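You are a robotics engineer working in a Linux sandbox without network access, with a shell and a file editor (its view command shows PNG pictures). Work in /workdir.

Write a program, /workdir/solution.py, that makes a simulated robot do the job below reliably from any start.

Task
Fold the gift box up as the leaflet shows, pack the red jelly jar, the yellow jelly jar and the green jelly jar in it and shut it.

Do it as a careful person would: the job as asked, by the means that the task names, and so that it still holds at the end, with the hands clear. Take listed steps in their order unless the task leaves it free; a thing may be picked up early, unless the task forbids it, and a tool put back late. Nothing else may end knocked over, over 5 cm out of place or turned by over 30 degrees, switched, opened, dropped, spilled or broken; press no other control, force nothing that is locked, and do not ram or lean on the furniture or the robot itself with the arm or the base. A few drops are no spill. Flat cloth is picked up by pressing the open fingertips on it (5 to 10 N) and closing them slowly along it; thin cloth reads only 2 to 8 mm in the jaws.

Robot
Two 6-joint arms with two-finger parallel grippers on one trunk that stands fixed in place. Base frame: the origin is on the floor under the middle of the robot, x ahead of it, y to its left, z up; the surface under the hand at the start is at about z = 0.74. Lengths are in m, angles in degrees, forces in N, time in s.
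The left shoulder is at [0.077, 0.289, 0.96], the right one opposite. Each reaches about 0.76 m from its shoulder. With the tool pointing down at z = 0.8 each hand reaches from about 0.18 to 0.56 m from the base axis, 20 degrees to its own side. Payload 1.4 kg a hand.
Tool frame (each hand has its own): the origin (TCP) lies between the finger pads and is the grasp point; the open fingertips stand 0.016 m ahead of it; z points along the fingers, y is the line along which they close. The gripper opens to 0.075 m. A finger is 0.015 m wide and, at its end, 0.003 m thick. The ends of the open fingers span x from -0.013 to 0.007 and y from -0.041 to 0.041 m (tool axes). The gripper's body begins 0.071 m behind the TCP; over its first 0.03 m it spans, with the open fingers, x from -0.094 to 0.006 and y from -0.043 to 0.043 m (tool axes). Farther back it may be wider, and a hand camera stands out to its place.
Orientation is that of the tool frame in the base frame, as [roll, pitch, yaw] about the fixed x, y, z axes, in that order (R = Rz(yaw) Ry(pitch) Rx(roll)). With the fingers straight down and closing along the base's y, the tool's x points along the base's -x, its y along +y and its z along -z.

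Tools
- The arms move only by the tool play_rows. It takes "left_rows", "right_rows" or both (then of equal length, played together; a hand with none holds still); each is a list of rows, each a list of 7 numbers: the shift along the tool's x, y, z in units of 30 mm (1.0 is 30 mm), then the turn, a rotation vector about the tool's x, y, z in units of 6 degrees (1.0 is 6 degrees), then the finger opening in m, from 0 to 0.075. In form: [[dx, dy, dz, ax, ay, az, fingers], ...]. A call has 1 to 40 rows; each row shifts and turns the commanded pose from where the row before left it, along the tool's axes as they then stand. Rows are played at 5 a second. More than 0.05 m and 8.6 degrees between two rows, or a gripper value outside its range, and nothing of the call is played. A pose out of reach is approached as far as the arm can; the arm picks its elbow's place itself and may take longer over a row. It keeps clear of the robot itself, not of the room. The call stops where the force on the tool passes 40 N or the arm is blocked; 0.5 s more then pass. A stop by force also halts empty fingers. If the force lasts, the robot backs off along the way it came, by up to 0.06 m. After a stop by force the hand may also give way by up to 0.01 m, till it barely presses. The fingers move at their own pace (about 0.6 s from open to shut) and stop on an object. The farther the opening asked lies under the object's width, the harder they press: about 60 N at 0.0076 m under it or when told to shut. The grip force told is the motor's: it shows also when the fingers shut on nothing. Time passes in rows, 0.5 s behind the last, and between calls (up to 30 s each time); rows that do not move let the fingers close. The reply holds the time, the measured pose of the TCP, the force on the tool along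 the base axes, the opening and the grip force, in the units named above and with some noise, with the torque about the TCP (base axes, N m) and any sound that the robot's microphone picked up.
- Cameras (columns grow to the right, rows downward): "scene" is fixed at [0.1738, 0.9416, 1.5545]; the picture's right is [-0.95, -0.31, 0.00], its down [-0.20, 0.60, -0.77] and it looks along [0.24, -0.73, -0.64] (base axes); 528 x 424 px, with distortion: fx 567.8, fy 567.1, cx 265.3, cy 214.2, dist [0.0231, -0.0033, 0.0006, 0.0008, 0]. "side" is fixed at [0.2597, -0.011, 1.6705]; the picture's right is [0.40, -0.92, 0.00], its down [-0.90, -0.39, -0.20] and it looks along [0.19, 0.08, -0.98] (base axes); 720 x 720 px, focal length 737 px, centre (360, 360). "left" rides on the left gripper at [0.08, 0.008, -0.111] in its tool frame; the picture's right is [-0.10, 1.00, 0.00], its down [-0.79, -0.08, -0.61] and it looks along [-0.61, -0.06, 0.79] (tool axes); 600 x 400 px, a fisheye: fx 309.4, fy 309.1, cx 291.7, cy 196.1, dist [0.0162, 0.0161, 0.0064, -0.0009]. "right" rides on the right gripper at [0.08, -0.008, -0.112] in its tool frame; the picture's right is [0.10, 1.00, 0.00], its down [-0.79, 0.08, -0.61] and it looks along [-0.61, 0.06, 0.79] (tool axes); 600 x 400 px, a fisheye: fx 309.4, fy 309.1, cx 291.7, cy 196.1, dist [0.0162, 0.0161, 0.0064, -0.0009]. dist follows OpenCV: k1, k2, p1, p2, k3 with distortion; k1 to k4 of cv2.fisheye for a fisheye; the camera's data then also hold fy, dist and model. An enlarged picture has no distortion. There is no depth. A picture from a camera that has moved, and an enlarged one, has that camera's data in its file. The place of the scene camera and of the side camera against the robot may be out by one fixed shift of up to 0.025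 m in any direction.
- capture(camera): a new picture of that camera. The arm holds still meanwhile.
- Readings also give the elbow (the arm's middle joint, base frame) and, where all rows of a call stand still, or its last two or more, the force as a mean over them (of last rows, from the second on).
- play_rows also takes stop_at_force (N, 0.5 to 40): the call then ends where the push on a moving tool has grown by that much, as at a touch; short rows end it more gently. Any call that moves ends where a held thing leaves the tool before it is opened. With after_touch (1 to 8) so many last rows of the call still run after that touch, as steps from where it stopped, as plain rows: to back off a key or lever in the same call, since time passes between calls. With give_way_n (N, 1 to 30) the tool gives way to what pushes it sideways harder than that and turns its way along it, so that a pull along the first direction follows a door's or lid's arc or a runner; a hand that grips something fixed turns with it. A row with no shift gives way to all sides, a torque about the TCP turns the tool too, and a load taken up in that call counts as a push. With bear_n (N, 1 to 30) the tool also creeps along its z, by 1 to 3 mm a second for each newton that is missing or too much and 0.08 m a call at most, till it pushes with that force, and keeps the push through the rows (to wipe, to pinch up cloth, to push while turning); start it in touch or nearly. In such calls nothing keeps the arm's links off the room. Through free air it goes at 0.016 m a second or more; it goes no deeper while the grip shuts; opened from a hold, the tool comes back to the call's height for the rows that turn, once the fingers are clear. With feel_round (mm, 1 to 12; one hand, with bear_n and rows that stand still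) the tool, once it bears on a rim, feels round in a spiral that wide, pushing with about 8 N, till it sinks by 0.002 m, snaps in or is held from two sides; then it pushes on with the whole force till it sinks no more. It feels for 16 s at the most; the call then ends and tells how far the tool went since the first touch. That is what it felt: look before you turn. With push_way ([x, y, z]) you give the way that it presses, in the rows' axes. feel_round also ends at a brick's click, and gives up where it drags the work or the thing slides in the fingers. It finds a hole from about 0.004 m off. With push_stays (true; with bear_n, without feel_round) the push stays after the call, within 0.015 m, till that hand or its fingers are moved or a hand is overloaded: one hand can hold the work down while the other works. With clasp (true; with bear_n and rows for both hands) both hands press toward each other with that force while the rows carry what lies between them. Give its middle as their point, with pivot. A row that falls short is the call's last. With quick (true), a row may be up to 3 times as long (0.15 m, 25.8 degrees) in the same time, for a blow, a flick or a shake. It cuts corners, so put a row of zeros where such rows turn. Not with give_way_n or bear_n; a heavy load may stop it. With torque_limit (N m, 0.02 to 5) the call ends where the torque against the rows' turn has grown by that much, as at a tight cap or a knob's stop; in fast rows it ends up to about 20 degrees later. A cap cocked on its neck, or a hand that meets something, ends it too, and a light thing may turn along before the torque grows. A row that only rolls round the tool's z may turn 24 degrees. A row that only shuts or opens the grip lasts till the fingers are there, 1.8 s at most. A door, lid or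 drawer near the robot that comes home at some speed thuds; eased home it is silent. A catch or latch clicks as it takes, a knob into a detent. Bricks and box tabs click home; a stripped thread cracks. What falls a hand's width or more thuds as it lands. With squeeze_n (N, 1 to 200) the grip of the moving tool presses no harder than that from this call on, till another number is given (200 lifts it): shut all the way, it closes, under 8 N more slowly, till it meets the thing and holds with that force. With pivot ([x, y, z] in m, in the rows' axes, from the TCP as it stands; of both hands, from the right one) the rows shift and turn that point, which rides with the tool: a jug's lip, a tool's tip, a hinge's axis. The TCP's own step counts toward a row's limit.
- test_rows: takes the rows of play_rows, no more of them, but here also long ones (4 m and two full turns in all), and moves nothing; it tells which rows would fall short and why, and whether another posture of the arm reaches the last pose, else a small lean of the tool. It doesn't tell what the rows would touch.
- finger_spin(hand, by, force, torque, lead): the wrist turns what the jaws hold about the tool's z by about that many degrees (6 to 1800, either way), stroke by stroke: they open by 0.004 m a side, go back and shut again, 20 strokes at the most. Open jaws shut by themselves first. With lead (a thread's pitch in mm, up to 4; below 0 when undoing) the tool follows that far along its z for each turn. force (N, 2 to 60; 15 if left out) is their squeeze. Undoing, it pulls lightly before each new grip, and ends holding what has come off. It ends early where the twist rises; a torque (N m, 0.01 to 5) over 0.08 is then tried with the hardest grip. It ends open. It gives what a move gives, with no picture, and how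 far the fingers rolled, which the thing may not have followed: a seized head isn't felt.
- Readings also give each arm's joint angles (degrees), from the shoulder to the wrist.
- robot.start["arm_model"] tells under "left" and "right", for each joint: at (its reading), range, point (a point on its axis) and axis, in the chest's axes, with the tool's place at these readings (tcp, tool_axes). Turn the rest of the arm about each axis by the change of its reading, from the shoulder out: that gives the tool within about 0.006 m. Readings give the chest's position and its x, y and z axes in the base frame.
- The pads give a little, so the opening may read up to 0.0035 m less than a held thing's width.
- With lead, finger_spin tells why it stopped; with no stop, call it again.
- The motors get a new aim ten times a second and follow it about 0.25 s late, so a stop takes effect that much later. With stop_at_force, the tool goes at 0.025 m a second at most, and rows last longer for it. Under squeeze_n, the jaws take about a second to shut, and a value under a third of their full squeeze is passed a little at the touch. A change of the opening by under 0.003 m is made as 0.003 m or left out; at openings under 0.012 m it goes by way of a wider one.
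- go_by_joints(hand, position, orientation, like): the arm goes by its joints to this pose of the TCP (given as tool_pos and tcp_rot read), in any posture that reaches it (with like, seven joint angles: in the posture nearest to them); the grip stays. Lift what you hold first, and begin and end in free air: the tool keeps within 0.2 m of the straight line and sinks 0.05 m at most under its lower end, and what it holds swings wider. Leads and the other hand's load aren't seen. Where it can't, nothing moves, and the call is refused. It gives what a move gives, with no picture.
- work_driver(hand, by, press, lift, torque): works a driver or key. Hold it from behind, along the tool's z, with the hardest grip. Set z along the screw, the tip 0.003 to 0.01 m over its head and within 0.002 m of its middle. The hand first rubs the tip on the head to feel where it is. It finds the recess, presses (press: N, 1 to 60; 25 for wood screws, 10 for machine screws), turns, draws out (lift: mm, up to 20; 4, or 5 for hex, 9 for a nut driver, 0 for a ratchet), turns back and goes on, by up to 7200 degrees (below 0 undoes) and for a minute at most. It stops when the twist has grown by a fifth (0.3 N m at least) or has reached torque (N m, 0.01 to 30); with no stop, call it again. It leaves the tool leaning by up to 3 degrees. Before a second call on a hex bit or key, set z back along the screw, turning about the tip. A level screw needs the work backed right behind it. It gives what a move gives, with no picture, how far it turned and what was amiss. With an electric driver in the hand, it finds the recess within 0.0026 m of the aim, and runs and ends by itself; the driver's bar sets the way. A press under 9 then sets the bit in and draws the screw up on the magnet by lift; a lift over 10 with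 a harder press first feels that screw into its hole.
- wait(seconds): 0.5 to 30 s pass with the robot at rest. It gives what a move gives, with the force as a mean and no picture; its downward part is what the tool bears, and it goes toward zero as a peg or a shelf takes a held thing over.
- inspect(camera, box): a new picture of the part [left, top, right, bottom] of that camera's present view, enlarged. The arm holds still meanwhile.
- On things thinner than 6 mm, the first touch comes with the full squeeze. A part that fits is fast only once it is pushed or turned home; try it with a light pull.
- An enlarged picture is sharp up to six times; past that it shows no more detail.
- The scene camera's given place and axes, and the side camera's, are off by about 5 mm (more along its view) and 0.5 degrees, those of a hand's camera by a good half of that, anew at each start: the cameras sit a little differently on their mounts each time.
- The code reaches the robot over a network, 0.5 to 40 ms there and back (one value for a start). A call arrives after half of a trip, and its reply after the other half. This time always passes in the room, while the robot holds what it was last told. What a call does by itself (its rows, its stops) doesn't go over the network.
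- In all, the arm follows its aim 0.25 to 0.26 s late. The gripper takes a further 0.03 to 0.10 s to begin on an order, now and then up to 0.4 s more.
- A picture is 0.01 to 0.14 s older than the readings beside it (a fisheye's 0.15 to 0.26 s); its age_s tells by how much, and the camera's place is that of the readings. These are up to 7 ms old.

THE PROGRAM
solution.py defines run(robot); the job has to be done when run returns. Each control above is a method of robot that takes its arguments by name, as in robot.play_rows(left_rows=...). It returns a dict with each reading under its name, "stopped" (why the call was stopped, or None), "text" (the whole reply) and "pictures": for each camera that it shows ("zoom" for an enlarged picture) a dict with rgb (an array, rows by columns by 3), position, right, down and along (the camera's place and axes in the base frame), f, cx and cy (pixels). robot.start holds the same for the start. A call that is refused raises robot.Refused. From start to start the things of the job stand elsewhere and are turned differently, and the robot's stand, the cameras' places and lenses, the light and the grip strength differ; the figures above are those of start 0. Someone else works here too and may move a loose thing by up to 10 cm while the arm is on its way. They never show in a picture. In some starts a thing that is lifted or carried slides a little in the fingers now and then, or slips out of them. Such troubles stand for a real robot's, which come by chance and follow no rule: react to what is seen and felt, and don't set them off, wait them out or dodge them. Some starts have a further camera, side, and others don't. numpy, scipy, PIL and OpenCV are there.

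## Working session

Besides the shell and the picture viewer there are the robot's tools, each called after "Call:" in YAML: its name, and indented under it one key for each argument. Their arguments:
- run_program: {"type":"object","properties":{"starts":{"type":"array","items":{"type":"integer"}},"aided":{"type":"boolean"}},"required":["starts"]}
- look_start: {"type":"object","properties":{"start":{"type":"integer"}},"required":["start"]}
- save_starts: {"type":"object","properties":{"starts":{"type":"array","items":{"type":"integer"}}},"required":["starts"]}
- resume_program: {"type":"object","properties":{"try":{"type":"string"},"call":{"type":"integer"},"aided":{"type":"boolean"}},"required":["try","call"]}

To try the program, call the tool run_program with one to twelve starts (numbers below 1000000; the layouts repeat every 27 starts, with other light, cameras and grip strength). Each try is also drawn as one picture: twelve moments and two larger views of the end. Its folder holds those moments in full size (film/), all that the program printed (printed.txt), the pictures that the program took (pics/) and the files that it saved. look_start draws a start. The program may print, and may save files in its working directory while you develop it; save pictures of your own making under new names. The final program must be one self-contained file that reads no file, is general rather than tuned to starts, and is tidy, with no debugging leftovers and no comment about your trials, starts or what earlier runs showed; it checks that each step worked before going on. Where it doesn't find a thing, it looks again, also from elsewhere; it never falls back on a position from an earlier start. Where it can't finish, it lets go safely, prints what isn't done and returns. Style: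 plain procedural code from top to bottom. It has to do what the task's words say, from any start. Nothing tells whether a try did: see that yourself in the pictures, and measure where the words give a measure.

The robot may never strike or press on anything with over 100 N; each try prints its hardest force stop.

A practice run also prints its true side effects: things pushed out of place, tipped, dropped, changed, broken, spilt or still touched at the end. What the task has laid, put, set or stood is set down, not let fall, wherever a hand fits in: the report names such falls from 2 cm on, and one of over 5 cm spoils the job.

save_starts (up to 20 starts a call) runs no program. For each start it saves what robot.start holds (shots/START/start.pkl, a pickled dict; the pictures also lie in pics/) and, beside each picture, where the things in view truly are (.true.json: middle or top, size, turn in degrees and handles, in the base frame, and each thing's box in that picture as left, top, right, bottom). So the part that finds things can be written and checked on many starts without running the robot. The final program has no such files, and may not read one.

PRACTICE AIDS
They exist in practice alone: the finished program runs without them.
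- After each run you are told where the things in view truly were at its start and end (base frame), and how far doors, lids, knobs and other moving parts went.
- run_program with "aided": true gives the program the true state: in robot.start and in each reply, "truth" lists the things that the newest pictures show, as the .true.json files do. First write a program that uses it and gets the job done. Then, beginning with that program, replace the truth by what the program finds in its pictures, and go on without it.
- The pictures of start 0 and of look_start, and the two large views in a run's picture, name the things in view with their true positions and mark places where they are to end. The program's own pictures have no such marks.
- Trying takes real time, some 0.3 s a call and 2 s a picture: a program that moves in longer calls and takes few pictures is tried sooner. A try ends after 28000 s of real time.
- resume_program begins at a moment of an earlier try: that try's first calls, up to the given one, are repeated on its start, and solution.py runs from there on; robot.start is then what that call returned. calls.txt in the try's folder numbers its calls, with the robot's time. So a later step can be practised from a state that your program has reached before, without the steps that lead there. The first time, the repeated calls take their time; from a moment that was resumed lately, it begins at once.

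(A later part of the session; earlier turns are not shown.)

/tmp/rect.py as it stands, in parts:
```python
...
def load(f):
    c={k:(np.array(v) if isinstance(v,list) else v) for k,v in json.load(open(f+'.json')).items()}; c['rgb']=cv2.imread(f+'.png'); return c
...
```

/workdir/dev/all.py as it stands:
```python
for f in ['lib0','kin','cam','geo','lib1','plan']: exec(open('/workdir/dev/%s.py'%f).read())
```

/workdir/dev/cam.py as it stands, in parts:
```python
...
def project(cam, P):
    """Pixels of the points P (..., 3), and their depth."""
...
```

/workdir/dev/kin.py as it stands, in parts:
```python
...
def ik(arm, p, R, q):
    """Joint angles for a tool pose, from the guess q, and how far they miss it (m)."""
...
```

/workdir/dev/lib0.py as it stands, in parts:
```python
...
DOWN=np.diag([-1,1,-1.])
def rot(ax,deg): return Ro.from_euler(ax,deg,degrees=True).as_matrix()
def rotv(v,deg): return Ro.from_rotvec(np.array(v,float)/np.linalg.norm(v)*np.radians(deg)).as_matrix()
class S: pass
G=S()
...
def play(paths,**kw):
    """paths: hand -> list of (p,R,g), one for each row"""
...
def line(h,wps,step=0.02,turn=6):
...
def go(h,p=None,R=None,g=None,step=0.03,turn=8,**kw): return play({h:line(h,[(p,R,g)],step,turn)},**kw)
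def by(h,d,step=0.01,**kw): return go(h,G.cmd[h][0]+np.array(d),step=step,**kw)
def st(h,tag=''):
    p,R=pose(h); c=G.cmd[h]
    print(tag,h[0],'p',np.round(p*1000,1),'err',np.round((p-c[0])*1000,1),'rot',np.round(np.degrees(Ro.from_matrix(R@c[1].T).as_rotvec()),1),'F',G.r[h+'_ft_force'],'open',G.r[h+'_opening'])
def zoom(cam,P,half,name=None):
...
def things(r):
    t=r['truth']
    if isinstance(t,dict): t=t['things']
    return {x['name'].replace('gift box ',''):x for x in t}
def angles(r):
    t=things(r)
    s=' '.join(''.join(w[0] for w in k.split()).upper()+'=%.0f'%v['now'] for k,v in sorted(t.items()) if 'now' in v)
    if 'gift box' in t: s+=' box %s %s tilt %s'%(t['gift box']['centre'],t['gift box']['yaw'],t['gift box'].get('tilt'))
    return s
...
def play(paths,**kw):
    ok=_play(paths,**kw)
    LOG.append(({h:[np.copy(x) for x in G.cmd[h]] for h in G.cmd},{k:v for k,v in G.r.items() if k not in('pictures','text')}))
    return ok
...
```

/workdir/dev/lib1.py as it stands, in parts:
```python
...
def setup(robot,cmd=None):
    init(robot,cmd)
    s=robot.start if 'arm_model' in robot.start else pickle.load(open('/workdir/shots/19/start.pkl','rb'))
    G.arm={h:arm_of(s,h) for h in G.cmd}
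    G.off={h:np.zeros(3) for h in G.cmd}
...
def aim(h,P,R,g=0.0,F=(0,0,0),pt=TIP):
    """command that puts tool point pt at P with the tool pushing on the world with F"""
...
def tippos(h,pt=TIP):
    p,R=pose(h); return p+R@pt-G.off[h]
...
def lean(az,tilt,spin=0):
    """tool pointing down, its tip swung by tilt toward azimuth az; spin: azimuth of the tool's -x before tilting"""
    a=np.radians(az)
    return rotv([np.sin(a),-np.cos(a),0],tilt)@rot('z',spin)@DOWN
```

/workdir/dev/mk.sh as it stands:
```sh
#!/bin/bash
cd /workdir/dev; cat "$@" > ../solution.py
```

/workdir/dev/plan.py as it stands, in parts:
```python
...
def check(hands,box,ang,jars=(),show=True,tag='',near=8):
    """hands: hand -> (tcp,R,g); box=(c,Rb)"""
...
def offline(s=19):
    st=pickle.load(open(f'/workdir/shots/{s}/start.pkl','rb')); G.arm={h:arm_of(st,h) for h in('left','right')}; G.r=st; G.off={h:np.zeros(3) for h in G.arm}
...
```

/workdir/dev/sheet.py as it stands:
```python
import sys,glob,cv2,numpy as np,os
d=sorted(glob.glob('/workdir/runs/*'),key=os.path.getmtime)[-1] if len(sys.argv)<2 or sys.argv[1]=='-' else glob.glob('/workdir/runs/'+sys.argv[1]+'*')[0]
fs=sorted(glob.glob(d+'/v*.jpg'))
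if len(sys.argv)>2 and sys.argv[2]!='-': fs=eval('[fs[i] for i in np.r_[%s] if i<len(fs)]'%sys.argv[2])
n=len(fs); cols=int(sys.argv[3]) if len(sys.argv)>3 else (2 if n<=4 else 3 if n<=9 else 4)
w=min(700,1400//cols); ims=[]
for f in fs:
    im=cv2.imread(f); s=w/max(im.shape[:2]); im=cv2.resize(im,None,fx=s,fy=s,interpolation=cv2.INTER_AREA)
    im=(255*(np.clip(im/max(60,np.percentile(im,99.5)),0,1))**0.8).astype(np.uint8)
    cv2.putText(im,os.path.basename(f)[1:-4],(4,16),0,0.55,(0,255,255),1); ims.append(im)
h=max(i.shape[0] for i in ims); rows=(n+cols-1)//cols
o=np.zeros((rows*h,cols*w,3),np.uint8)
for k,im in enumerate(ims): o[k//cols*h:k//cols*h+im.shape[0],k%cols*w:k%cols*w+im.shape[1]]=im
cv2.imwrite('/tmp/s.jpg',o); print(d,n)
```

```bash
cd /workdir; d=$(ls -dt runs/* | head -1); head -14 $d/printed.txt | cut -c1-170; python3 dev/sheet.py - - 4
```

```text
touch right off [ 0.      0.     -0.0061] [-1.4, -2.2, 5.6]
slid ['box', '[0.417,', '0.036,', '0.741]', '-86.0', 'tilt', '0'] 0.1
 r p [393.   -6.5 745.2] err [ 4.7 17.  20.1] rot [ 6.5  0.4 -0.1] F [0.2, 0.7, 11.9] open 0.0
at ['FW=53', 'box', '[0.424,', '0.033,', '0.741]', '-89.0', 'tilt', '0'] 53.3
rel ['FW=24', 'box', '[0.424,', '0.033,', '0.741]', '-90.0', 'tilt', '0'] 23.9
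 l p [354.9 102.5 798. ] err [-5.6  2.2 -3.7] rot [-0.2  1.6  0.4] F [-1.8, 0.9, -1.3] open 0.0
at 75 ['FW=73', 'box', '[0.426,', '0.032,', '0.741]', '-90.0', 'tilt', '0'] 72.8
rel 75 ['FW=36', 'box', '[0.426,', '0.032,', '0.741]', '-90.0', 'tilt', '0'] 36.0
 l p [367.6 100.9 800.4] err [-5.7  1.7 -3. ] rot [0.1 1.4 0.3] F [-3.1, 1.3, 0.9] open 0.0
at 90 ['FW=86', 'box', '[0.426,', '0.032,', '0.741]', '-90.0', 'tilt', '0'] 86.4
rel 90 ['FW=44', 'box', '[0.426,', '0.032,', '0.741]', '-91.0', 'tilt', '0'] 43.6
 l p [380.7 101.7 799.3] err [-4.3  1.8 -2.5] rot [0.1 1.1 0.2] F [-1.9, 0.1, 0.2] open 0.0
at 105 ['FW=101', 'box', '[0.426,', '0.032,', '0.741]', '-91.0', 'tilt', '0'] 100.7
rel 105 ['FW=52', 'box', '[0.426,', '0.032,', '0.741]', '-91.0', 'tilt', '0'] 51.7
/workdir/runs/021_start19 9
```

```bash
cd /workdir; cat >> dev/lib1.py <<'EOF'
B=S()
def upd(t):
    if 'gift box' in t: b=t['gift box']; B.c=np.array(b['centre']); B.c[2]=0.74; B.R=rot('z',b['yaw'])
    B.ang={**getattr(B,'ang',{}),**{k:v['now'] for k,v in t.items() if 'now' in v}}
def W(x,y,z=0): return B.c+B.R@np.array([x,y,z])/1000
def Wi(P): return np.round(B.R.T@(P-B.c)*1000,1)
def A(tag,pic=None,at=(0,0,20),half=0.2,cam='side'):
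    r=zoom(cam,W(*at),half,pic); t=things(r); print('>>',tag,' '.join(w for w in angles(r).split() if not w.endswith(('=0','=-0')))); upd(t); return t
def feel(h,P,R,g,pt,zs):
    """height error of tool point pt"""
    P=np.array(P); z=0.010
    go(h,*aim(h,P+[0,0,z],R,g,pt=pt),step=0.015)
    while z>-0.02:
        z-=0.003
        go(h,*aim(h,P+[0,0,z],R,g,pt=pt),step=0.005)
        if G.r[h+'_ft_force'][2]>4.5: break
    d=tippos(h,pt)[2]-zs
    go(h,*aim(h,P+[0,0,0.012],R,g,pt=pt),step=0.015)
    return d
EOF
cat > dev/e8.py <<'EOF'
def run(robot):
    setup(robot); upd(things(robot.start)); h='left'
    R0=B.R@rot('z',90)@DOWN     # tool y = -x_b : finger +y is the outer one
    ax=B.R[:,1]; g=0.075
    pin=np.array([0,-g/2-0.001,0.016]); pout=np.array([0,g/2+0.001,0.016]); Y=-25
    roll=lambda a: rotv(ax,a)@R0
    go(h,*aim(h,W(-180,Y,40),R0,g))
    di=feel(h,W(-141,Y,2),roll(8),g,pin,0.7416); do=feel(h,W(-218,Y,0),roll(-8),g,pout,0.74)
    e=np.degrees((do-di)/0.077); print('di,do',di,do,'roll err',e)
    G.off[h][2]+=di
    go(h,*aim(h,W(-141,Y,6),roll(e-1.3),g,pt=pin),step=0.005)
    go(h,*aim(h,W(-141,Y,1.6),roll(e-1.3),g,F=(0,0,-16),pt=np.array(pin)*1),step=0.003); st(h); print(G.r[h+'_wrist_torque'])
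    go(h,*aim(h,W(-180,Y,0.8),roll(e-1.3),g,F=(0,0,-20)),step=0.003); st(h); print(G.r[h+'_wrist_torque'])
    A('pressed','pressed',(-180,Y,10),0.09,'scene')
    play({h:[G.cmd[h][:2]+[0.055]]*8},squeeze_n=6); st(h); print(G.r[h+'_gripper_force'])
    A('closed','closed',(-180,Y,10),0.09,'scene')
    gg=G.r[h+'_opening']; pin=np.array([0,-gg/2-0.001,0.016]); P=tippos(h,pin); print(Wi(P)); P[2]=0.7416
    prev=0
    for top in (6,15,30,45):
        play({h:[aim(h,P,roll(e+a),0.055,F=(0,0,-14),pt=pin) for a in np.arange(prev,top+0.1,3)]}); st(h); prev=top
        A('roll %d'%top,'roll%d'%top,(-180,Y,10),0.09,'scene')
    play({h:[G.cmd[h][:2]+[0.075]]*4})
    by(h,[0,0,0.08]); A('rel','rel',(-180,Y,10),0.09,'scene')
EOF
dev/mk.sh lib0.py kin.py lib1.py e8.py
cat > /tmp/t.py <<'EOF'
exec(open('/workdir/dev/all.py').read())
offline(19); B.c=np.array([0.478,0.036,0.74]); B.R=rot('z',-84)
R0=B.R@rot('z',90)@DOWN; print(R0[:,1],B.R[:,0])
for a in (0,20,45): check({'left':at(W(-141,-25,2),rotv(B.R[:,1],a)@R0,0.07,np.array([0,-.036,.016]))},(B.c,B.R),{}); print((rotv(B.R[:,1],a)@R0)[:,1])
EOF
python3 /tmp/t.py
```

```text
[-0.1045  0.9945  0.    ] [ 0.1045 -0.9945 -0.    ]
 l q[12, 48, 89, 43, 90, 18] | tip-1/outerL 1 | tip-1/topL 7 | tip+1/innerL 2
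[-0.1045  0.9945  0.    ]
 l q[19, 55, 75, 59, 108, 27] | tip-1/outerL 1 | tip-1/topL 6
[-0.0982  0.9345  0.342 ]
 l q[27, 77, 39, 88, 126, 43] MISS 23 | tip-1/outerL 1 | tip-1/topL 6
[-0.0739  0.7032  0.7071]
```

```bash
cd /workdir; sed -i 's/(6,15,30,45)/(6,15,24,33)/' dev/e8.py; dev/mk.sh lib0.py kin.py lib1.py e8.py
```

```text
(no output)
```

Call:
run_program:
  starts: [19]
  aided: true

```text
start 19: the program ran to its end; ended at 34 s after 32 calls; force stops 0; side effects: none; picture: runs/022_start19/film.png
truly, at the start (base frame, m): gift box middle [0.478, 0.036, 0.741], turned -84.0 degrees; red jelly jar middle [0.467, -0.251, 0.761], turned 82.0 degrees; gift box inside top [0.482, 0.036, 0.742], turned -84.0 degrees; yellow jelly jar middle [0.615, -0.329, 0.761], turned 88.0 degrees; green jelly jar middle [0.62, -0.232, 0.761], turned -156.0 degrees; gift box front wall middle [0.399, 0.027, 0.741], turned to 0.0 degrees (shut 90.0, open 0.0); gift box left front ear middle [0.389, 0.138, 0.741], turned to -0.0 degrees (shut 90.0, open 0.0); gift box right inner wall middle [0.497, -0.145, 0.741], turned to -0.0 degrees (shut 90.0, open 0.0); gift box right front ear middle [0.411, -0.083, 0.741], turned to -0.0 degrees (shut 90.0, open 0.0); gift box right wall top middle [0.493, -0.115, 0.741], turned to -0.0 degrees (shut 90.0, open 0.0); gift box right outer wall middle [0.49, -0.084, 0.741], turned to -0.0 degrees (shut 90.0, open 0.0); gift box left outer wall middle [0.466, 0.155, 0.741], turned to -0.0 degrees (shut 90.0, open 0.0); gift box left wall top middle [0.462, 0.186, 0.741], turned to -0.0 degrees (shut 90.0, open 0.0); gift box left inner wall middle [0.459, 0.216, 0.741], turned to -0.0 degrees (shut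 90.0, open 0.0); gift box right back ear middle [0.567, -0.066, 0.741], turned to 0.0 degrees (shut 90.0, open 0.0); gift box back wall middle [0.558, 0.044, 0.741], turned to -0.0 degrees (shut 90.0, open 0.0)
truly, at the end (base frame, m): gift box middle [0.48, 0.033, 0.741], turned -83.0 degrees; red jelly jar middle [0.467, -0.251, 0.761], turned 82.0 degrees; gift box inside top [0.484, 0.033, 0.742], turned -83.0 degrees; yellow jelly jar middle [0.615, -0.329, 0.761], turned 88.0 degrees; green jelly jar middle [0.62, -0.232, 0.761], turned -156.0 degrees; gift box left wall top middle [0.463, 0.183, 0.741], turned to 1.2 degrees (shut 90.0, open 0.0); gift box left inner wall middle [0.459, 0.213, 0.741], turned to -0.9 degrees (shut 90.0, open 0.0); gift box left outer wall middle [0.466, 0.152, 0.741], turned to -0.0 degrees (shut 90.0, open 0.0); gift box left front ear middle [0.39, 0.133, 0.741], turned to 0.0 degrees (shut 90.0, open 0.0); gift box left back ear middle [0.545, 0.152, 0.741], turned to 0.1 degrees (shut 90.0, open 0.0); gift box front wall middle [0.401, 0.023, 0.741], turned to 0.1 degrees (shut 90.0, open 0.0); gift box back wall middle [0.56, 0.042, 0.741], turned to 0.0 degrees (shut 90.0, open 0.0); gift box left lid wing middle [0.627, 0.154, 0.741], turned to 0.1 degrees (shut 90.0, open 0.0); gift box lid middle [0.638, 0.051, 0.741], turned to -0.0 degrees (shut 90.0, open 0.0); gift box right front ear middle [0.415, -0.086, 0.741], turned to 0.0 degrees (shut 90.0, open 0.0); gift box right inner wall middle [0.501, -0.148, 0.741], turned to -0.0 degrees (shut 90.0, open 0.0)
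truly, parts that move: gift box front wall turns from 90 (shut) to 0 (open) degrees: 0 at the start, 0 to 0.1 on the way, 0.1 at the end; gift box left front ear turns from 90 (shut) to 0 (open) degrees: -0 at the start, -0 to -0 on the way, 0 at the end; gift box right inner wall turns from 90 (shut) to 0 (open) degrees: -0 at the start, -0 to -0 on the way, -0 at the end; gift box right front ear turns from 90 (shut) to 0 (open) degrees: -0 at the start, -0 to -0 on the way, 0 at the end; gift box right wall top turns from 90 (shut) to 0 (open) degrees: -0 at the start, -0 to -0 on the way, -0 at the end; gift box right outer wall turns from 90 (shut) to 0 (open) degrees: -0 at the start, -0 to -0 on the way, -0 at the end; gift box left outer wall turns from 90 (shut) to 0 (open) degrees: -0 at the start, -0.2 to -0 on the way, -0 at the end; gift box left wall top turns from 90 (shut) to 0 (open) degrees: -0 at the start, -0 to 8.2 on the way, 1.2 at the end
di,do -0.00017672606775753774 -0.0006512877582472987 roll err -0.35312184394359686
 l p [433.9 215.5 755.8] err [-2.5 -6.3  8.6] rot [-2.3  0.9 -0.1] F [-0.7, 1.3, 16.6] open 0.075
[-0.61, -0.06, -0.01]
 l p [433.9 215.  755.5] err [-5.1 -1.   9.9] rot [-0.9  1.5 -0.1] F [0.1, 0.9, 19.2] open 0.0747
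[-0.15, -0.01, -0.03]
>> pressed LWT=1 box [0.478, 0.035, 0.741] -84.0 tilt 0
 l p [434.1 214.2 755.3] err [-4.9 -1.8  9.7] rot [-0.9  1.5 -0.1] F [0.4, 1.3, 18.6] open 0.069
5.2
>> closed LWT=1 box [0.478, 0.037, 0.741] -84.0 tilt 0
[-144.9  -25.3    0.3]
 l p [434.5 211.9 759.5] err [-3.1 -4.1  6.5] rot [-2.1  1.  -0.6] F [-0.8, 0.8, 13.7] open 0.066
>> roll 6 LIW=4 LWT=4 box [0.478, 0.038, 0.741] -84.0 tilt 0
 l p [435.1 209.1 765.2] err [-5.   1.6  8.4] rot [-0.6  1.7 -1.4] F [-1.3, 0.6, 12.5] open 0.0653
>> roll 15 LIW=10 LWT=8 box [0.478, 0.038, 0.741] -84.0 tilt 0
 l p [436.8 204.6 768.3] err [-6.   6.4  9.9] rot [ 1.3  2.3 -1.5] F [-1.4, 0.2, 11.2] open 0.0536
>> roll 24 LIW=-1 LWT=1 box [0.478, 0.037, 0.741] -84.0 tilt 0
 l p [437.1 199.  772.1] err [-8.  10.2 14.3] rot [ 2.6  3.1 -2. ] F [-0.4, 1.1, 12.7] open 0.0536
>> roll 33 LIW=-1 LWT=1 box [0.478, 0.037, 0.741] -84.0 tilt 0
>> rel LIW=-1 LWT=1 box [0.48, 0.033, 0.741] -83.0 tilt 0
```

```bash
cd /workdir; python3 dev/sheet.py - - 3
```

```text
/workdir/runs/022_start19 7
```

View /tmp/s.jpg

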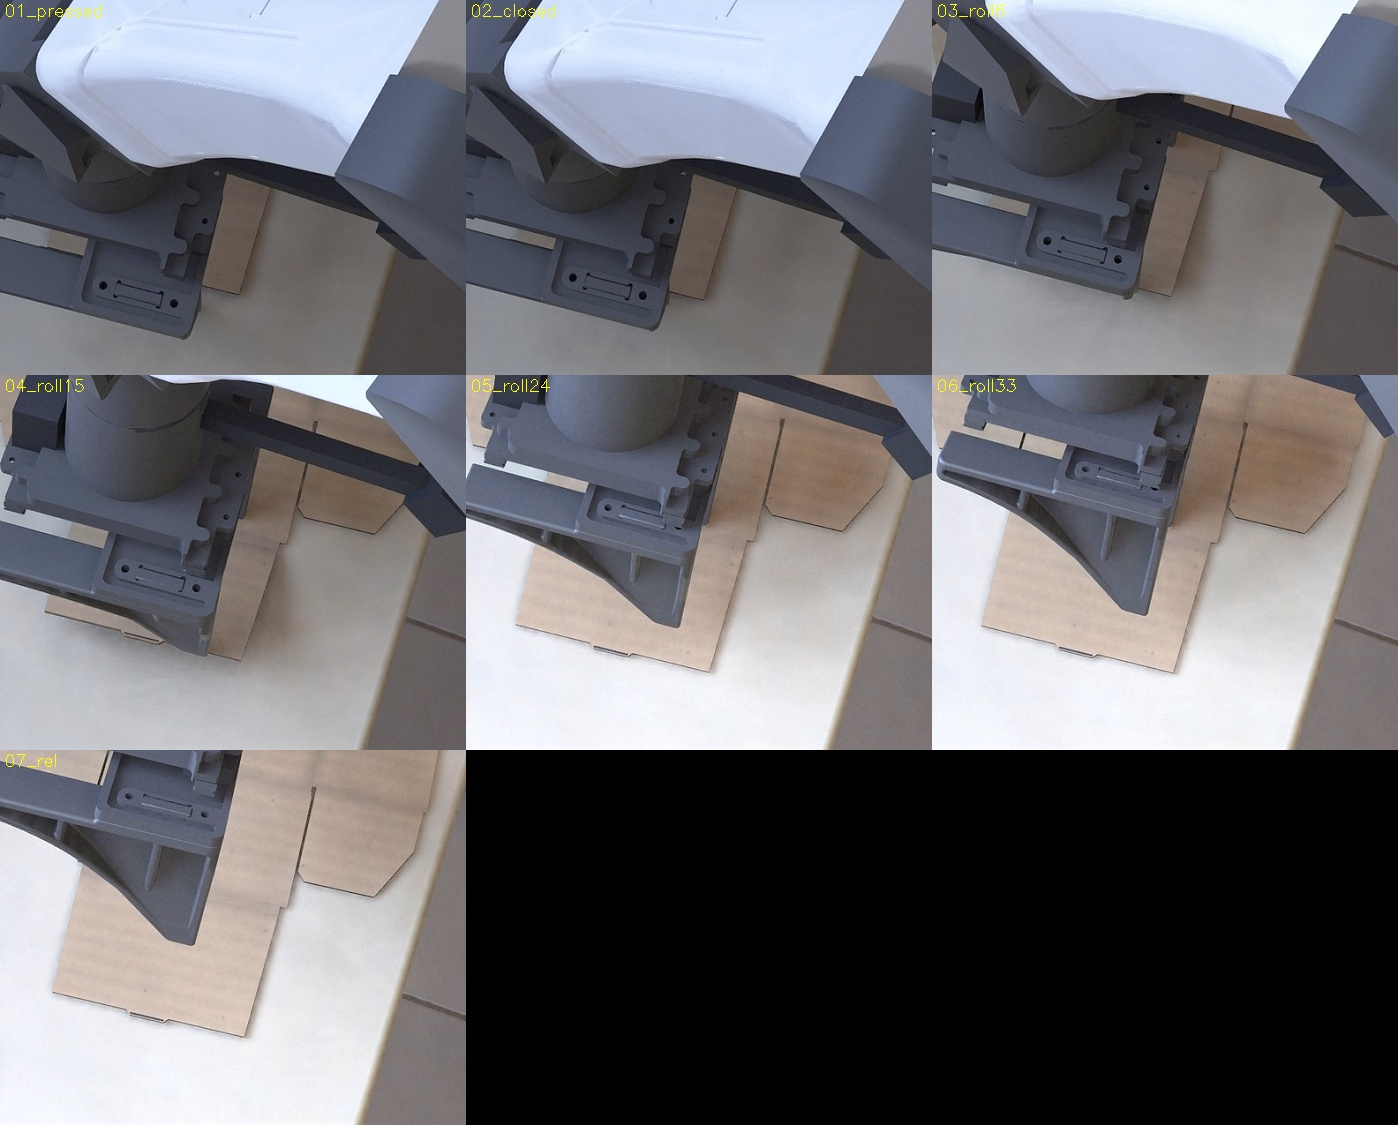

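```bash
cd /workdir; cat > dev/e8.py <<'EOF'
def run(robot):
    setup(robot); upd(things(robot.start))
    for h,s,sq,P0,top,stp in (('left',-1,6,14,30,7.5),('right',1,12,25,30,7.5)):
        R0=B.R@rot('z',90)@DOWN     # tool y = -x_b
        ax=-s*B.R[:,1]; g=0.075
        pin=np.array([0,s*(g/2+0.001),0.016]); pout=pin*[1,-1,1]; Y=-25
        roll=lambda a: rotv(ax,a)@R0
        go(h,*aim(h,W(s*180,Y,40),R0,g))
        di=feel(h,W(s*141,Y,2),roll(8),g,pin,0.7416); do=feel(h,W(s*218,Y,0),roll(-8),g,pout,0.74)
        e=np.degrees((do-di)/0.077); print('di,do',di,do,'roll err',e)
        G.off[h][2]+=di
        go(h,*aim(h,W(s*141,Y,6),roll(e-1.3),g,pt=pin),step=0.005)
        go(h,*aim(h,W(s*180,Y,0.8),roll(e-1.3),g,F=(0,0,-2*P0)),step=0.003); st(h); print(G.r[h+'_wrist_torque'])
        play({h:[G.cmd[h][:2]+[0.055]]*8},squeeze_n=sq); st(h); print(G.r[h+'_gripper_force'])
        gg=G.r[h+'_opening']; pin=np.array([0,s*(gg/2+0.001),0.016]); P=tippos(h,pin); print(Wi(P)); P[2]=0.7416
        play({h:[aim(h,P,roll(e+a),0.055,F=(0,0,-P0),pt=pin) for a in np.arange(0,top+0.1,stp)]}); st(h)
        for k in range(3): A('roll %d'%top,None,(s*180,Y,10),0.09,'scene'); robot.wait(seconds=2)
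        play({h:[G.cmd[h][:2]+[0.075]]*4})
        by(h,[0,0,0.12]); A('rel',None,(s*180,Y,10),0.09,'scene')
EOF
dev/mk.sh lib0.py kin.py lib1.py e8.py
```

```text
(no output)
```

Call:
run_program:
  starts: [19]
  aided: true

```text
start 19: the program crashed; ended at 70 s after 56 calls; force stops 1, the hardest at 41 N; side effects: none; picture: runs/023_start19/film.png
truly, at the start (base frame, m): gift box middle [0.478, 0.036, 0.741], turned -84.0 degrees; red jelly jar middle [0.467, -0.251, 0.761], turned 82.0 degrees; gift box inside top [0.482, 0.036, 0.742], turned -84.0 degrees; yellow jelly jar middle [0.615, -0.329, 0.761], turned 88.0 degrees; green jelly jar middle [0.62, -0.232, 0.761], turned -156.0 degrees; gift box front wall middle [0.399, 0.027, 0.741], turned to 0.0 degrees (shut 90.0, open 0.0); gift box left front ear middle [0.389, 0.138, 0.741], turned to -0.0 degrees (shut 90.0, open 0.0); gift box right inner wall middle [0.497, -0.145, 0.741], turned to -0.0 degrees (shut 90.0, open 0.0); gift box right front ear middle [0.411, -0.083, 0.741], turned to -0.0 degrees (shut 90.0, open 0.0); gift box right wall top middle [0.493, -0.115, 0.741], turned to -0.0 degrees (shut 90.0, open 0.0); gift box right outer wall middle [0.49, -0.084, 0.741], turned to -0.0 degrees (shut 90.0, open 0.0); gift box left outer wall middle [0.466, 0.155, 0.741], turned to -0.0 degrees (shut 90.0, open 0.0); gift box left wall top middle [0.462, 0.186, 0.741], turned to -0.0 degrees (shut 90.0, open 0.0); gift box left inner wall middle [0.459, 0.216, 0.741], turned to -0.0 degrees (shut 90.0, open 0.0); gift box right back ear middle [0.567, -0.066, 0.741], turned to 0.0 degrees (shut 90.0, open 0.0); gift box back wall middle [0.558, 0.044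, 0.741], turned to -0.0 degrees (shut 90.0, open 0.0)
truly, at the end (base frame, m): gift box middle [0.48, 0.044, 0.741], turned -86.0 degrees; red jelly jar middle [0.467, -0.251, 0.761], turned 82.0 degrees; gift box inside top [0.484, 0.044, 0.742], turned -86.0 degrees; yellow jelly jar middle [0.615, -0.329, 0.761], turned 88.0 degrees; green jelly jar middle [0.62, -0.232, 0.761], turned -156.0 degrees; gift box right inner wall middle [0.494, -0.137, 0.746], turned to 9.7 degrees (shut 90.0, open 0.0); gift box right wall top middle [0.492, -0.107, 0.741], turned to 1.1 degrees (shut 90.0, open 0.0); gift box right outer wall middle [0.489, -0.076, 0.741], turned to -0.0 degrees (shut 90.0, open 0.0); gift box right front ear middle [0.41, -0.072, 0.741], turned to 0.0 degrees (shut 90.0, open 0.0); gift box right back ear middle [0.567, -0.061, 0.741], turned to 0.8 degrees (shut 90.0, open 0.0); gift box left wall top middle [0.469, 0.195, 0.741], turned to 1.0 degrees (shut 90.0, open 0.0); gift box left outer wall middle [0.472, 0.163, 0.741], turned to -0.0 degrees (shut 90.0, open 0.0); gift box left inner wall middle [0.467, 0.225, 0.742], turned to -0.0 degrees (shut 90.0, open 0.0); gift box left front ear middle [0.394, 0.148, 0.741], turned to 0.0 degrees (shut 90.0, open 0.0); gift box left back ear middle [0.55, 0.16, 0.741], turned to 0.0 degrees (shut 90.0, open 0.0); gift box front wall middle [0.401, 0.038, 0.741], turned to 0.1 degrees (shut 90.0, open 0.0)
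truly, parts that move: gift box front wall turns from 90 (shut) to 0 (open) degrees: 0 at the start, 0 to 0.1 on the way, 0.1 at the end; gift box left front ear turns from 90 (shut) to 0 (open) degrees: -0 at the start, -0 to -0 on the way, 0 at the end; gift box right inner wall turns from 90 (shut) to 0 (open) degrees: -0 at the start, -0 to 25.6 on the way, 9.7 at the end; gift box right front ear turns from 90 (shut) to 0 (open) degrees: -0 at the start, -0 to -0 on the way, 0 at the end; gift box right wall top turns from 90 (shut) to 0 (open) degrees: -0 at the start, -0 to 7.8 on the way, 1.1 at the end; gift box right outer wall turns from 90 (shut) to 0 (open) degrees: -0 at the start, -0.3 to -0 on the way, -0 at the end; gift box left outer wall turns from 90 (shut) to 0 (open) degrees: -0 at the start, -0.1 to -0 on the way, -0 at the end; gift box left wall top turns from 90 (shut) to 0 (open) degrees: -0 at the start, -0 to 1.6 on the way, 1 at the end
di,do -0.0001768865778758455 -0.0009511920263146623 roll err -0.576161483760114
 l p [434.3 214.6 754.2] err [-6.5 -3.  12.9] rot [-1.1  1.8  0.1] F [1.0, -0.6, 27.5] open 0.075
[0.23, 0.11, 0.06]
 l p [434.6 214.6 754.2] err [-6.2 -3.  12.9] rot [-1.   1.8  0. ] F [-0.7, 1.3, 27.5] open 0.0729
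5.6
[-144.4  -24.5   -0.8]
 l p [438.4 199.4 770.7] err [-6.5  6.8 11.4] rot [ 1.4  2.3 -1.7] F [-1.5, -0.2, 10.9] open 0.0541
>> roll 30 LWT=1 box [0.477, 0.039, 0.741] -84.0 tilt 0
>> roll 30 LWT=1 box [0.477, 0.039, 0.741] -84.0 tilt 0
>> roll 30 LWT=1 box [0.477, 0.039, 0.741] -84.0 tilt 0
>> rel LWT=1 box [0.479, 0.037, 0.741] -84.0 tilt 0
di,do -0.0012140713083480525 8.592869165202632e-05 roll err 0.9673313424287213
 r p [ 469.7 -148.1  746.9] err [-14.5  -0.8  25.7] rot [-0.7  3.7 -0.1] F [-3.6, 2.6, 38.3] open 0.0747
[-0.92, -0.01, 0.05]
   ! ['stops so far: 1, the hardest at 41 N', 'stopped in row 1 (right hand): the force on the tool passed its limit at 41 N (the readings are from after the stop); the commanded pose is now the measured one']
STOPPED stopped in row 1 (right hand): the force on the tool passed its limit at 41 N (the readings are from after the stop); the commanded pose is now the measured one
 r p [ 472.2 -147.5  755.4] err [0. 0. 0.] rot [0. 0. 0.] F [3.1, 1.7, 16.2] open 0.0699
1.9
[147.1 -26.   -0. ]
   ! ['stops so far: 1, the hardest at 41 N']
 r p [ 470.5 -139.5  768. ] err [-11.8 -25.   24.7] rot [-7.1  4.4  3.9] F [3.1, 0.2, 28.3] open 0.058
>> roll 30 LWT=1 RBE=1 RIW=25 RWT=8 box [0.478, 0.034, 0.741] -84.0 tilt 0
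>> roll 30 LWT=1 RBE=1 RIW=26 RWT=8 box [0.478, 0.034, 0.741] -84.0 tilt 0
>> roll 30 LWT=1 RBE=1 RIW=26 RWT=8 box [0.478, 0.034, 0.741] -84.0 tilt 0
   ! ['stops so far: 1, the hardest at 41 N']
   ! ['right hand out of reach, approached as far as the arm can: row 9 (row 9: joint 4 at its end (1 is at the shoulder); short by 0.01 m and 0.0 degrees)', 'stops so far: 1, the hardest at 41 N']
clamped
```

```bash
cd /workdir; cat > dev/e9.py <<'EOF'
def run(robot):
    setup(robot); upd(things(robot.start)); G.lax=1
    out=[]; rng=np.random.default_rng(1)
    home={'left':np.array([0.28,0.42,1.0]),'right':np.array([0.28,-0.42,1.0])}
    play({h:line(h,[(home[h],DOWN,0.0)],0.04,8) for h in home})
    out.append(('scene',None,robot.capture(camera='scene'))); out.append(('side',None,robot.capture(camera='side')))
    for h,s in (('left',1),('right',-1)):
        n=0
        while n<16:
            R=lean(rng.uniform(-180,180) if n%2 else -s*rng.uniform(0,100),rng.uniform(0,50),-s*rng.uniform(-40,110))
            cam=np.array([0.08,0,-0.111]); look=R@[-0.45,0,0.89]
            T=W(rng.uniform(-100,100),rng.uniform(-60,100))
            p=T-look*rng.uniform(0.22,0.34)-R@cam
            q,miss=ik(G.arm[h],p,R,G.arm[h]['at'])
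            if miss>1e-4 or p[2]<0.83 or look[2]>-0.6 or (np.minimum(q-G.arm[h]['range'][:,0],G.arm[h]['range'][:,1]-q)).min()<0.15 or min((p+R@cam)[0],(p-0.22*R[:,2])[0])<0.22: continue
            try: G.r=robot.go_by_joints(**{'hand':h,'position':p.tolist(),'orientation':Ro.from_matrix(R).as_euler('xyz',degrees=True).tolist(),'like':np.insert(np.degrees(q),2,0).tolist()})
            except robot.Refused as e: print(e); continue
            G.cmd[h]=[p,R,0.0]; robot.wait(seconds=0.5)
            r=robot.capture(camera=h); out.append((h,n,r)); n+=1
            if n<3: print(r['text'][:600])
        G.r=robot.go_by_joints(hand=h,position=home[h].tolist(),orientation=[180,0,180])
    pickle.dump((robot.start,out),open('cal.pkl','wb'))
EOF
dev/mk.sh lib0.py kin.py lib1.py e9.py
```

```text
(no output)
```

Call:
run_program:
  starts: [19,7,5]
  aided: true

```text
start 19: the program ran to its end; ended at 75 s after 101 calls; force stops 0; side effects: none; picture: runs/024_start19/film.png
truly, at the start (base frame, m): gift box middle [0.478, 0.036, 0.741], turned -84.0 degrees; red jelly jar middle [0.467, -0.251, 0.761], turned 82.0 degrees; gift box inside top [0.482, 0.036, 0.742], turned -84.0 degrees; yellow jelly jar middle [0.615, -0.329, 0.761], turned 88.0 degrees; green jelly jar middle [0.62, -0.232, 0.761], turned -156.0 degrees; gift box front wall middle [0.399, 0.027, 0.741], turned to 0.0 degrees (shut 90.0, open 0.0); gift box left front ear middle [0.389, 0.138, 0.741], turned to -0.0 degrees (shut 90.0, open 0.0); gift box right inner wall middle [0.497, -0.145, 0.741], turned to -0.0 degrees (shut 90.0, open 0.0); gift box right front ear middle [0.411, -0.083, 0.741], turned to -0.0 degrees (shut 90.0, open 0.0); gift box right wall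 top middle [0.493, -0.115, 0.741], turned to -0.0 degrees (shut 90.0, open 0.0); gift box right outer wall middle [0.49, -0.084, 0.741], turned to -0.0 degrees (shut 90.0, open 0.0); gift box left outer wall middle [0.466, 0.155, 0.741], turned to -0.0 degrees (shut 90.0, open 0.0); gift box left wall top middle [0.462, 0.186, 0.741], turned to -0.0 degrees (shut 90.0, open 0.0); gift box left inner wall middle [0.459, 0.216, 0.741], turned to -0.0 degrees (shut 90.0, open 0.0); gift box right back ear middle [0.567, -0.066, 0.741], turned to 0.0 degrees (shut 90.0, open 0.0); gift box back wall middle [0.558, 0.044, 0.741], turned to -0.0 degrees (shut 90.0, open 0.0)
truly, at the end (base frame, m): gift box middle [0.478, 0.036, 0.741], turned -84.0 degrees; red jelly jar middle [0.467, -0.251, 0.761], turned 82.0 degrees; gift box inside top [0.482, 0.036, 0.742], turned -84.0 degrees; yellow jelly jar middle [0.615, -0.329, 0.761], turned 88.0 degrees; green jelly jar middle [0.62, -0.232, 0.761], turned -156.0 degrees; gift box left inner wall middle [0.459, 0.216, 0.741], turned to -0.0 degrees (shut 90.0, open 0.0); gift box left wall top middle [0.462, 0.186, 0.741], turned to -0.0 degrees (shut 90.0, open 0.0); cross bar middle [0.508, 0.639, 0.748], turned 0.0 degrees; gift box left front ear middle [0.389, 0.138, 0.741], turned to -0.0 degrees (shut 90.0, open 0.0); gift box left outer wall middle [0.466, 0.155, 0.741], turned to -0.0 degrees (shut 90.0, open 0.0); gift box right inner wall middle [0.497, -0.145, 0.741], turned to -0.0 degrees (shut 90.0, open 0.0); gift box right front ear middle [0.411, -0.083, 0.741], turned to -0.0 degrees (shut 90.0, open 0.0)
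truly, parts that move: gift box front wall turns from 90 (shut) to 0 (open) degrees: 0 at the start, 0 to 0 on the way, 0 at the end; gift box left front ear turns from 90 (shut) to 0 (open) degrees: -0 at the start, -0 to -0 on the way, -0 at the end; gift box right inner wall turns from 90 (shut) to 0 (open) degrees: -0 at the start, -0 to -0 on the way, -0 at the end; gift box right front ear turns from 90 (shut) to 0 (open) degrees: -0 at the start, -0 to -0 on the way, -0 at the end; gift box right wall top turns from 90 (shut) to 0 (open) degrees: -0 at the start, -0 to -0 on the way, -0 at the end; gift box right outer wall turns from 90 (shut) to 0 (open) degrees: -0 at the start, -0 to -0 on the way, -0 at the end; gift box left outer wall turns from 90 (shut) to 0 (open) degrees: -0 at the start, -0 to -0 on the way, -0 at the end; gift box left wall top turns from 90 (shut) to 0 (open) degrees: -0 at the start, -0 to -0 on the way, -0 at the end
taken
taken
taken
taken

start 7: the program ran to its end; ended at 74 s after 101 calls; force stops 0; side effects: none; picture: runs/024_start7/film.png
truly, at the start (base frame, m): gift box middle [0.503, 0.073, 0.741], turned 0.0 degrees; red jelly jar middle [0.437, -0.158, 0.761], turned -177.0 degrees; gift box inside top [0.503, 0.077, 0.742], turned 0.0 degrees; yellow jelly jar middle [0.372, -0.193, 0.761], turned -75.0 degrees; green jelly jar middle [0.565, -0.156, 0.761], turned 11.0 degrees; gift box left inner wall middle [0.321, 0.073, 0.741], turned to -0.0 degrees (shut 90.0, open 0.0); gift box left wall top middle [0.352, 0.073, 0.741], turned to -0.0 degrees (shut 90.0, open 0.0); gift box left outer wall middle [0.383, 0.073, 0.741], turned to 0.0 degrees (shut 90.0, open 0.0); gift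 box left back ear middle [0.393, 0.151, 0.741], turned to -0.0 degrees (shut 90.0, open 0.0); gift box left front ear middle [0.392, -0.005, 0.741], turned to -0.0 degrees (shut 90.0, open 0.0); gift box left lid wing middle [0.4, 0.233, 0.741], turned to -0.0 degrees (shut 90.0, open 0.0); gift box front wall middle [0.503, -0.007, 0.741], turned to -0.0 degrees (shut 90.0, open 0.0); gift box back wall middle [0.503, 0.153, 0.741], turned to 0.0 degrees (shut 90.0, open 0.0); gift box lid middle [0.504, 0.232, 0.741], turned to -0.0 degrees (shut 90.0, open 0.0); gift box tuck flap middle [0.504, 0.307, 0.741], turned to 0.0 degrees (shut 90.0, open 0.0); gift box right front ear middle [0.614, -0.006, 0.741], turned to -0.0 degrees (shut 90.0, open 0.0)
truly, at the end (base frame, m): gift box middle [0.503, 0.073, 0.741], turned 0.0 degrees; red jelly jar middle [0.437, -0.158, 0.761], turned -177.0 degrees; gift box inside top [0.503, 0.077, 0.742], turned 0.0 degrees; yellow jelly jar middle [0.372, -0.193, 0.761], turned -75.0 degrees; green jelly jar middle [0.565, -0.156, 0.761], turned 11.0 degrees; gift box left lid wing middle [0.4, 0.233, 0.741], turned to -0.0 degrees (shut 90.0, open 0.0); gift box tuck flap middle [0.504, 0.307, 0.741], turned to 0.0 degrees (shut 90.0, open 0.0); gift box left back ear middle [0.393, 0.151, 0.741], turned to -0.0 degrees (shut 90.0, open 0.0); gift box lid middle [0.504, 0.232, 0.741], turned to -0.0 degrees (shut 90.0, open 0.0); cross bar middle [0.408, 0.689, 0.748], turned 0.0 degrees; gift box back wall middle [0.503, 0.153, 0.741], turned to 0.0 degrees (shut 90.0, open 0.0); gift box left inner wall middle [0.321, 0.073, 0.741], turned to -0.0 degrees (shut 90.0, open 0.0); gift box left wall top middle [0.352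, 0.073, 0.741], turned to -0.0 degrees (shut 90.0, open 0.0); gift box left outer wall middle [0.383, 0.073, 0.741], turned to 0.0 degrees (shut 90.0, open 0.0)
truly, parts that move: gift box left inner wall turns from 90 (shut) to 0 (open) degrees: -0 at the start, -0 to -0 on the way, -0 at the end; gift box left wall top turns from 90 (shut) to 0 (open) degrees: -0 at the start, -0 to -0 on the way, -0 at the end; gift box left outer wall turns from 90 (shut) to 0 (open) degrees: 0 at the start, 0 to 0 on the way, 0 at the end; gift box left back ear turns from 90 (shut) to 0 (open) degrees: -0 at the start, -0 to -0 on the way, -0 at the end; gift box left front ear turns from 90 (shut) to 0 (open) degrees: -0 at the start, -0 to -0 on the way, -0 at the end; gift box left lid wing turns from 90 (shut) to 0 (open) degrees: -0 at the start, -0 to -0 on the way, -0 at the end; gift box front wall turns from 90 (shut) to 0 (open) degrees: -0 at the start, -0 to -0 on the way, -0 at the end; gift box back wall turns from 90 (shut) to 0 (open) degrees: 0 at the start, 0 to 0 on the way, 0 at the end
taken
taken
taken
taken

start 5: the program ran to its end; ended at 74 s after 101 calls; force stops 0; side effects: none; picture: runs/024_start5/film.png
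truly, at the start (base frame, m): gift box middle [0.433, 0.043, 0.741], turned -86.0 degrees; red jelly jar middle [0.265, -0.132, 0.761], turned -5.0 degrees; gift box inside top [0.437, 0.044, 0.742], turned -86.0 degrees; yellow jelly jar middle [0.517, -0.223, 0.761], turned -99.0 degrees; green jelly jar middle [0.581, -0.099, 0.761], turned 67.0 degrees; gift box left front ear middle [0.347, 0.148, 0.741], turned to -0.0 degrees (shut 90.0, open 0.0); gift box front wall middle [0.353, 0.038, 0.741], turned to -0.0 degrees (shut 90.0, open 0.0); gift box left outer wall middle [0.424, 0.163, 0.741], turned to -0.0 degrees (shut 90.0, open 0.0); gift box left wall top middle [0.422, 0.194, 0.741], turned to 0.1 degrees (shut 90.0, open 0.0); gift box right front ear middle [0.362, -0.073, 0.741], turned to -0.0 degrees (shut 90.0, open 0.0); gift box left inner wall middle [0.42, 0.225, 0.741], turned to 0.1 degrees (shut 90.0, open 0.0); gift box right inner wall middle [0.445, -0.138, 0.741], turned to -0.0 degrees (shut 90.0, open 0.0); gift box right wall top middle [0.443, -0.108, 0.741], turned to -0.0 degrees (shut 90.0, open 0.0); gift box left back ear middle [0.503, 0.159, 0.741], turned to 0.0 degrees (shut 90.0, open 0.0); gift box back wall middle [0.512, 0.049, 0.741], turned to -0.0 degrees (shut 90.0, open 0.0); gift box right outer wall middle [0.441, -0.076, 0.741], turned to 0.0 degrees (shut 90.0, open 0.0)
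truly, at the end (base frame, m): gift box middle [0.433, 0.043, 0.741], turned -86.0 degrees; red jelly jar middle [0.265, -0.132, 0.761], turned -5.0 degrees; gift box inside top [0.437, 0.044, 0.742], turned -86.0 degrees; yellow jelly jar middle [0.517, -0.223, 0.761], turned -99.0 degrees; green jelly jar middle [0.581, -0.099, 0.761], turned 67.0 degrees; gift box left inner wall middle [0.42, 0.225, 0.741], turned to 0.1 degrees (shut 90.0, open 0.0); gift box left wall top middle [0.422, 0.194, 0.741], turned to 0.1 degrees (shut 90.0, open 0.0); gift box left front ear middle [0.347, 0.148, 0.741], turned to -0.0 degrees (shut 90.0, open 0.0); gift box left outer wall middle [0.424, 0.163, 0.741], turned to -0.0 degrees (shut 90.0, open 0.0); gift box right inner wall middle [0.445, -0.138, 0.741], turned to -0.0 degrees (shut 90.0, open 0.0); gift box left back ear middle [0.503, 0.159, 0.741], turned to 0.0 degrees (shut 90.0, open 0.0); cross bar middle [0.408, 0.739, 0.748], turned 0.0 degrees; gift box right wall top middle [0.443, -0.108, 0.741], turned to -0.0 degrees (shut 90.0, open 0.0); gift box right front ear middle [0.362, -0.073, 0.741], turned to -0.0 degrees (shut 90.0, open 0.0)
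truly, parts that move: gift box left front ear turns from 90 (shut) to 0 (open) degrees: -0 at the start, -0 to -0 on the way, -0 at the end; gift box front wall turns from 90 (shut) to 0 (open) degrees: -0 at the start, -0 to -0 on the way, -0 at the end; gift box left outer wall turns from 90 (shut) to 0 (open) degrees: -0 at the start, -0 to -0 on the way, -0 at the end; gift box left wall top turns from 90 (shut) to 0 (open) degrees: 0.1 at the start, 0.1 to 0.1 on the way, 0.1 at the end; gift box right front ear turns from 90 (shut) to 0 (open) degrees: -0 at the start, -0 to -0 on the way, -0 at the end; gift box left inner wall turns from 90 (shut) to 0 (open) degrees: 0.1 at the start, 0.1 to 0.1 on the way, 0.1 at the end; gift box right inner wall turns from 90 (shut) to 0 (open) degrees: -0 at the start, -0 to -0 on the way, -0 at the end; gift box right wall top turns from 90 (shut) to 0 (open) degrees: -0 at the start, -0 to -0 on the way, -0 at the end
taken
taken
taken
taken
```

```bash
cd /workdir; cat > /tmp/t.py <<'EOF'
exec(open('/workdir/dev/all.py').read())
ims=[]
for s in (19,7,5):
    st0,out=pickle.load(open(f'runs/024_start{s}/cal.pkl','rb')); upd(things(st0))
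    for i in (0,2,5,20):
        h,n,r=out[i]; cam=r['pictures'][h]; im=cam['rgb'][...,::-1].copy()
        if s==19 and i==2: print({k:v for k,v in cam.items() if k!='rgb'})
        for nme,P in FILL.items():
            o=np.c_[np.array(PANELS[nme][3],float),np.full(len(PANELS[nme][3]),1.6)]
            u,z=project(cam,B.c+o@B.R.T/1000)
            for a in u: cv2.circle(im,tuple(int(x) for x in a),1,(0,0,255),-1)
        ims.append(cv2.resize(im,(480,320)))
cv2.imwrite('/tmp/s.jpg',np.vstack([np.hstack(ims[i:i+4]) for i in (0,4,8)]))
EOF
python3 /tmp/t.py
```

```text
{'position': array([0.4264, 0.311 , 0.9438]), 'right': array([ 0.7473,  0.6346, -0.197 ]), 'down': array([ 0.4967, -0.3366,  0.7999]), 'along': array([ 0.4414, -0.6956, -0.5668]), 'f': 309.4, 'cx': 291.7, 'cy': 196.1, 'fy': 309.1, 'dist': array([ 0.0162,  0.0161,  0.0064, -0.0009]), 'model': 'fisheye', 'age_s': 0.251}
```

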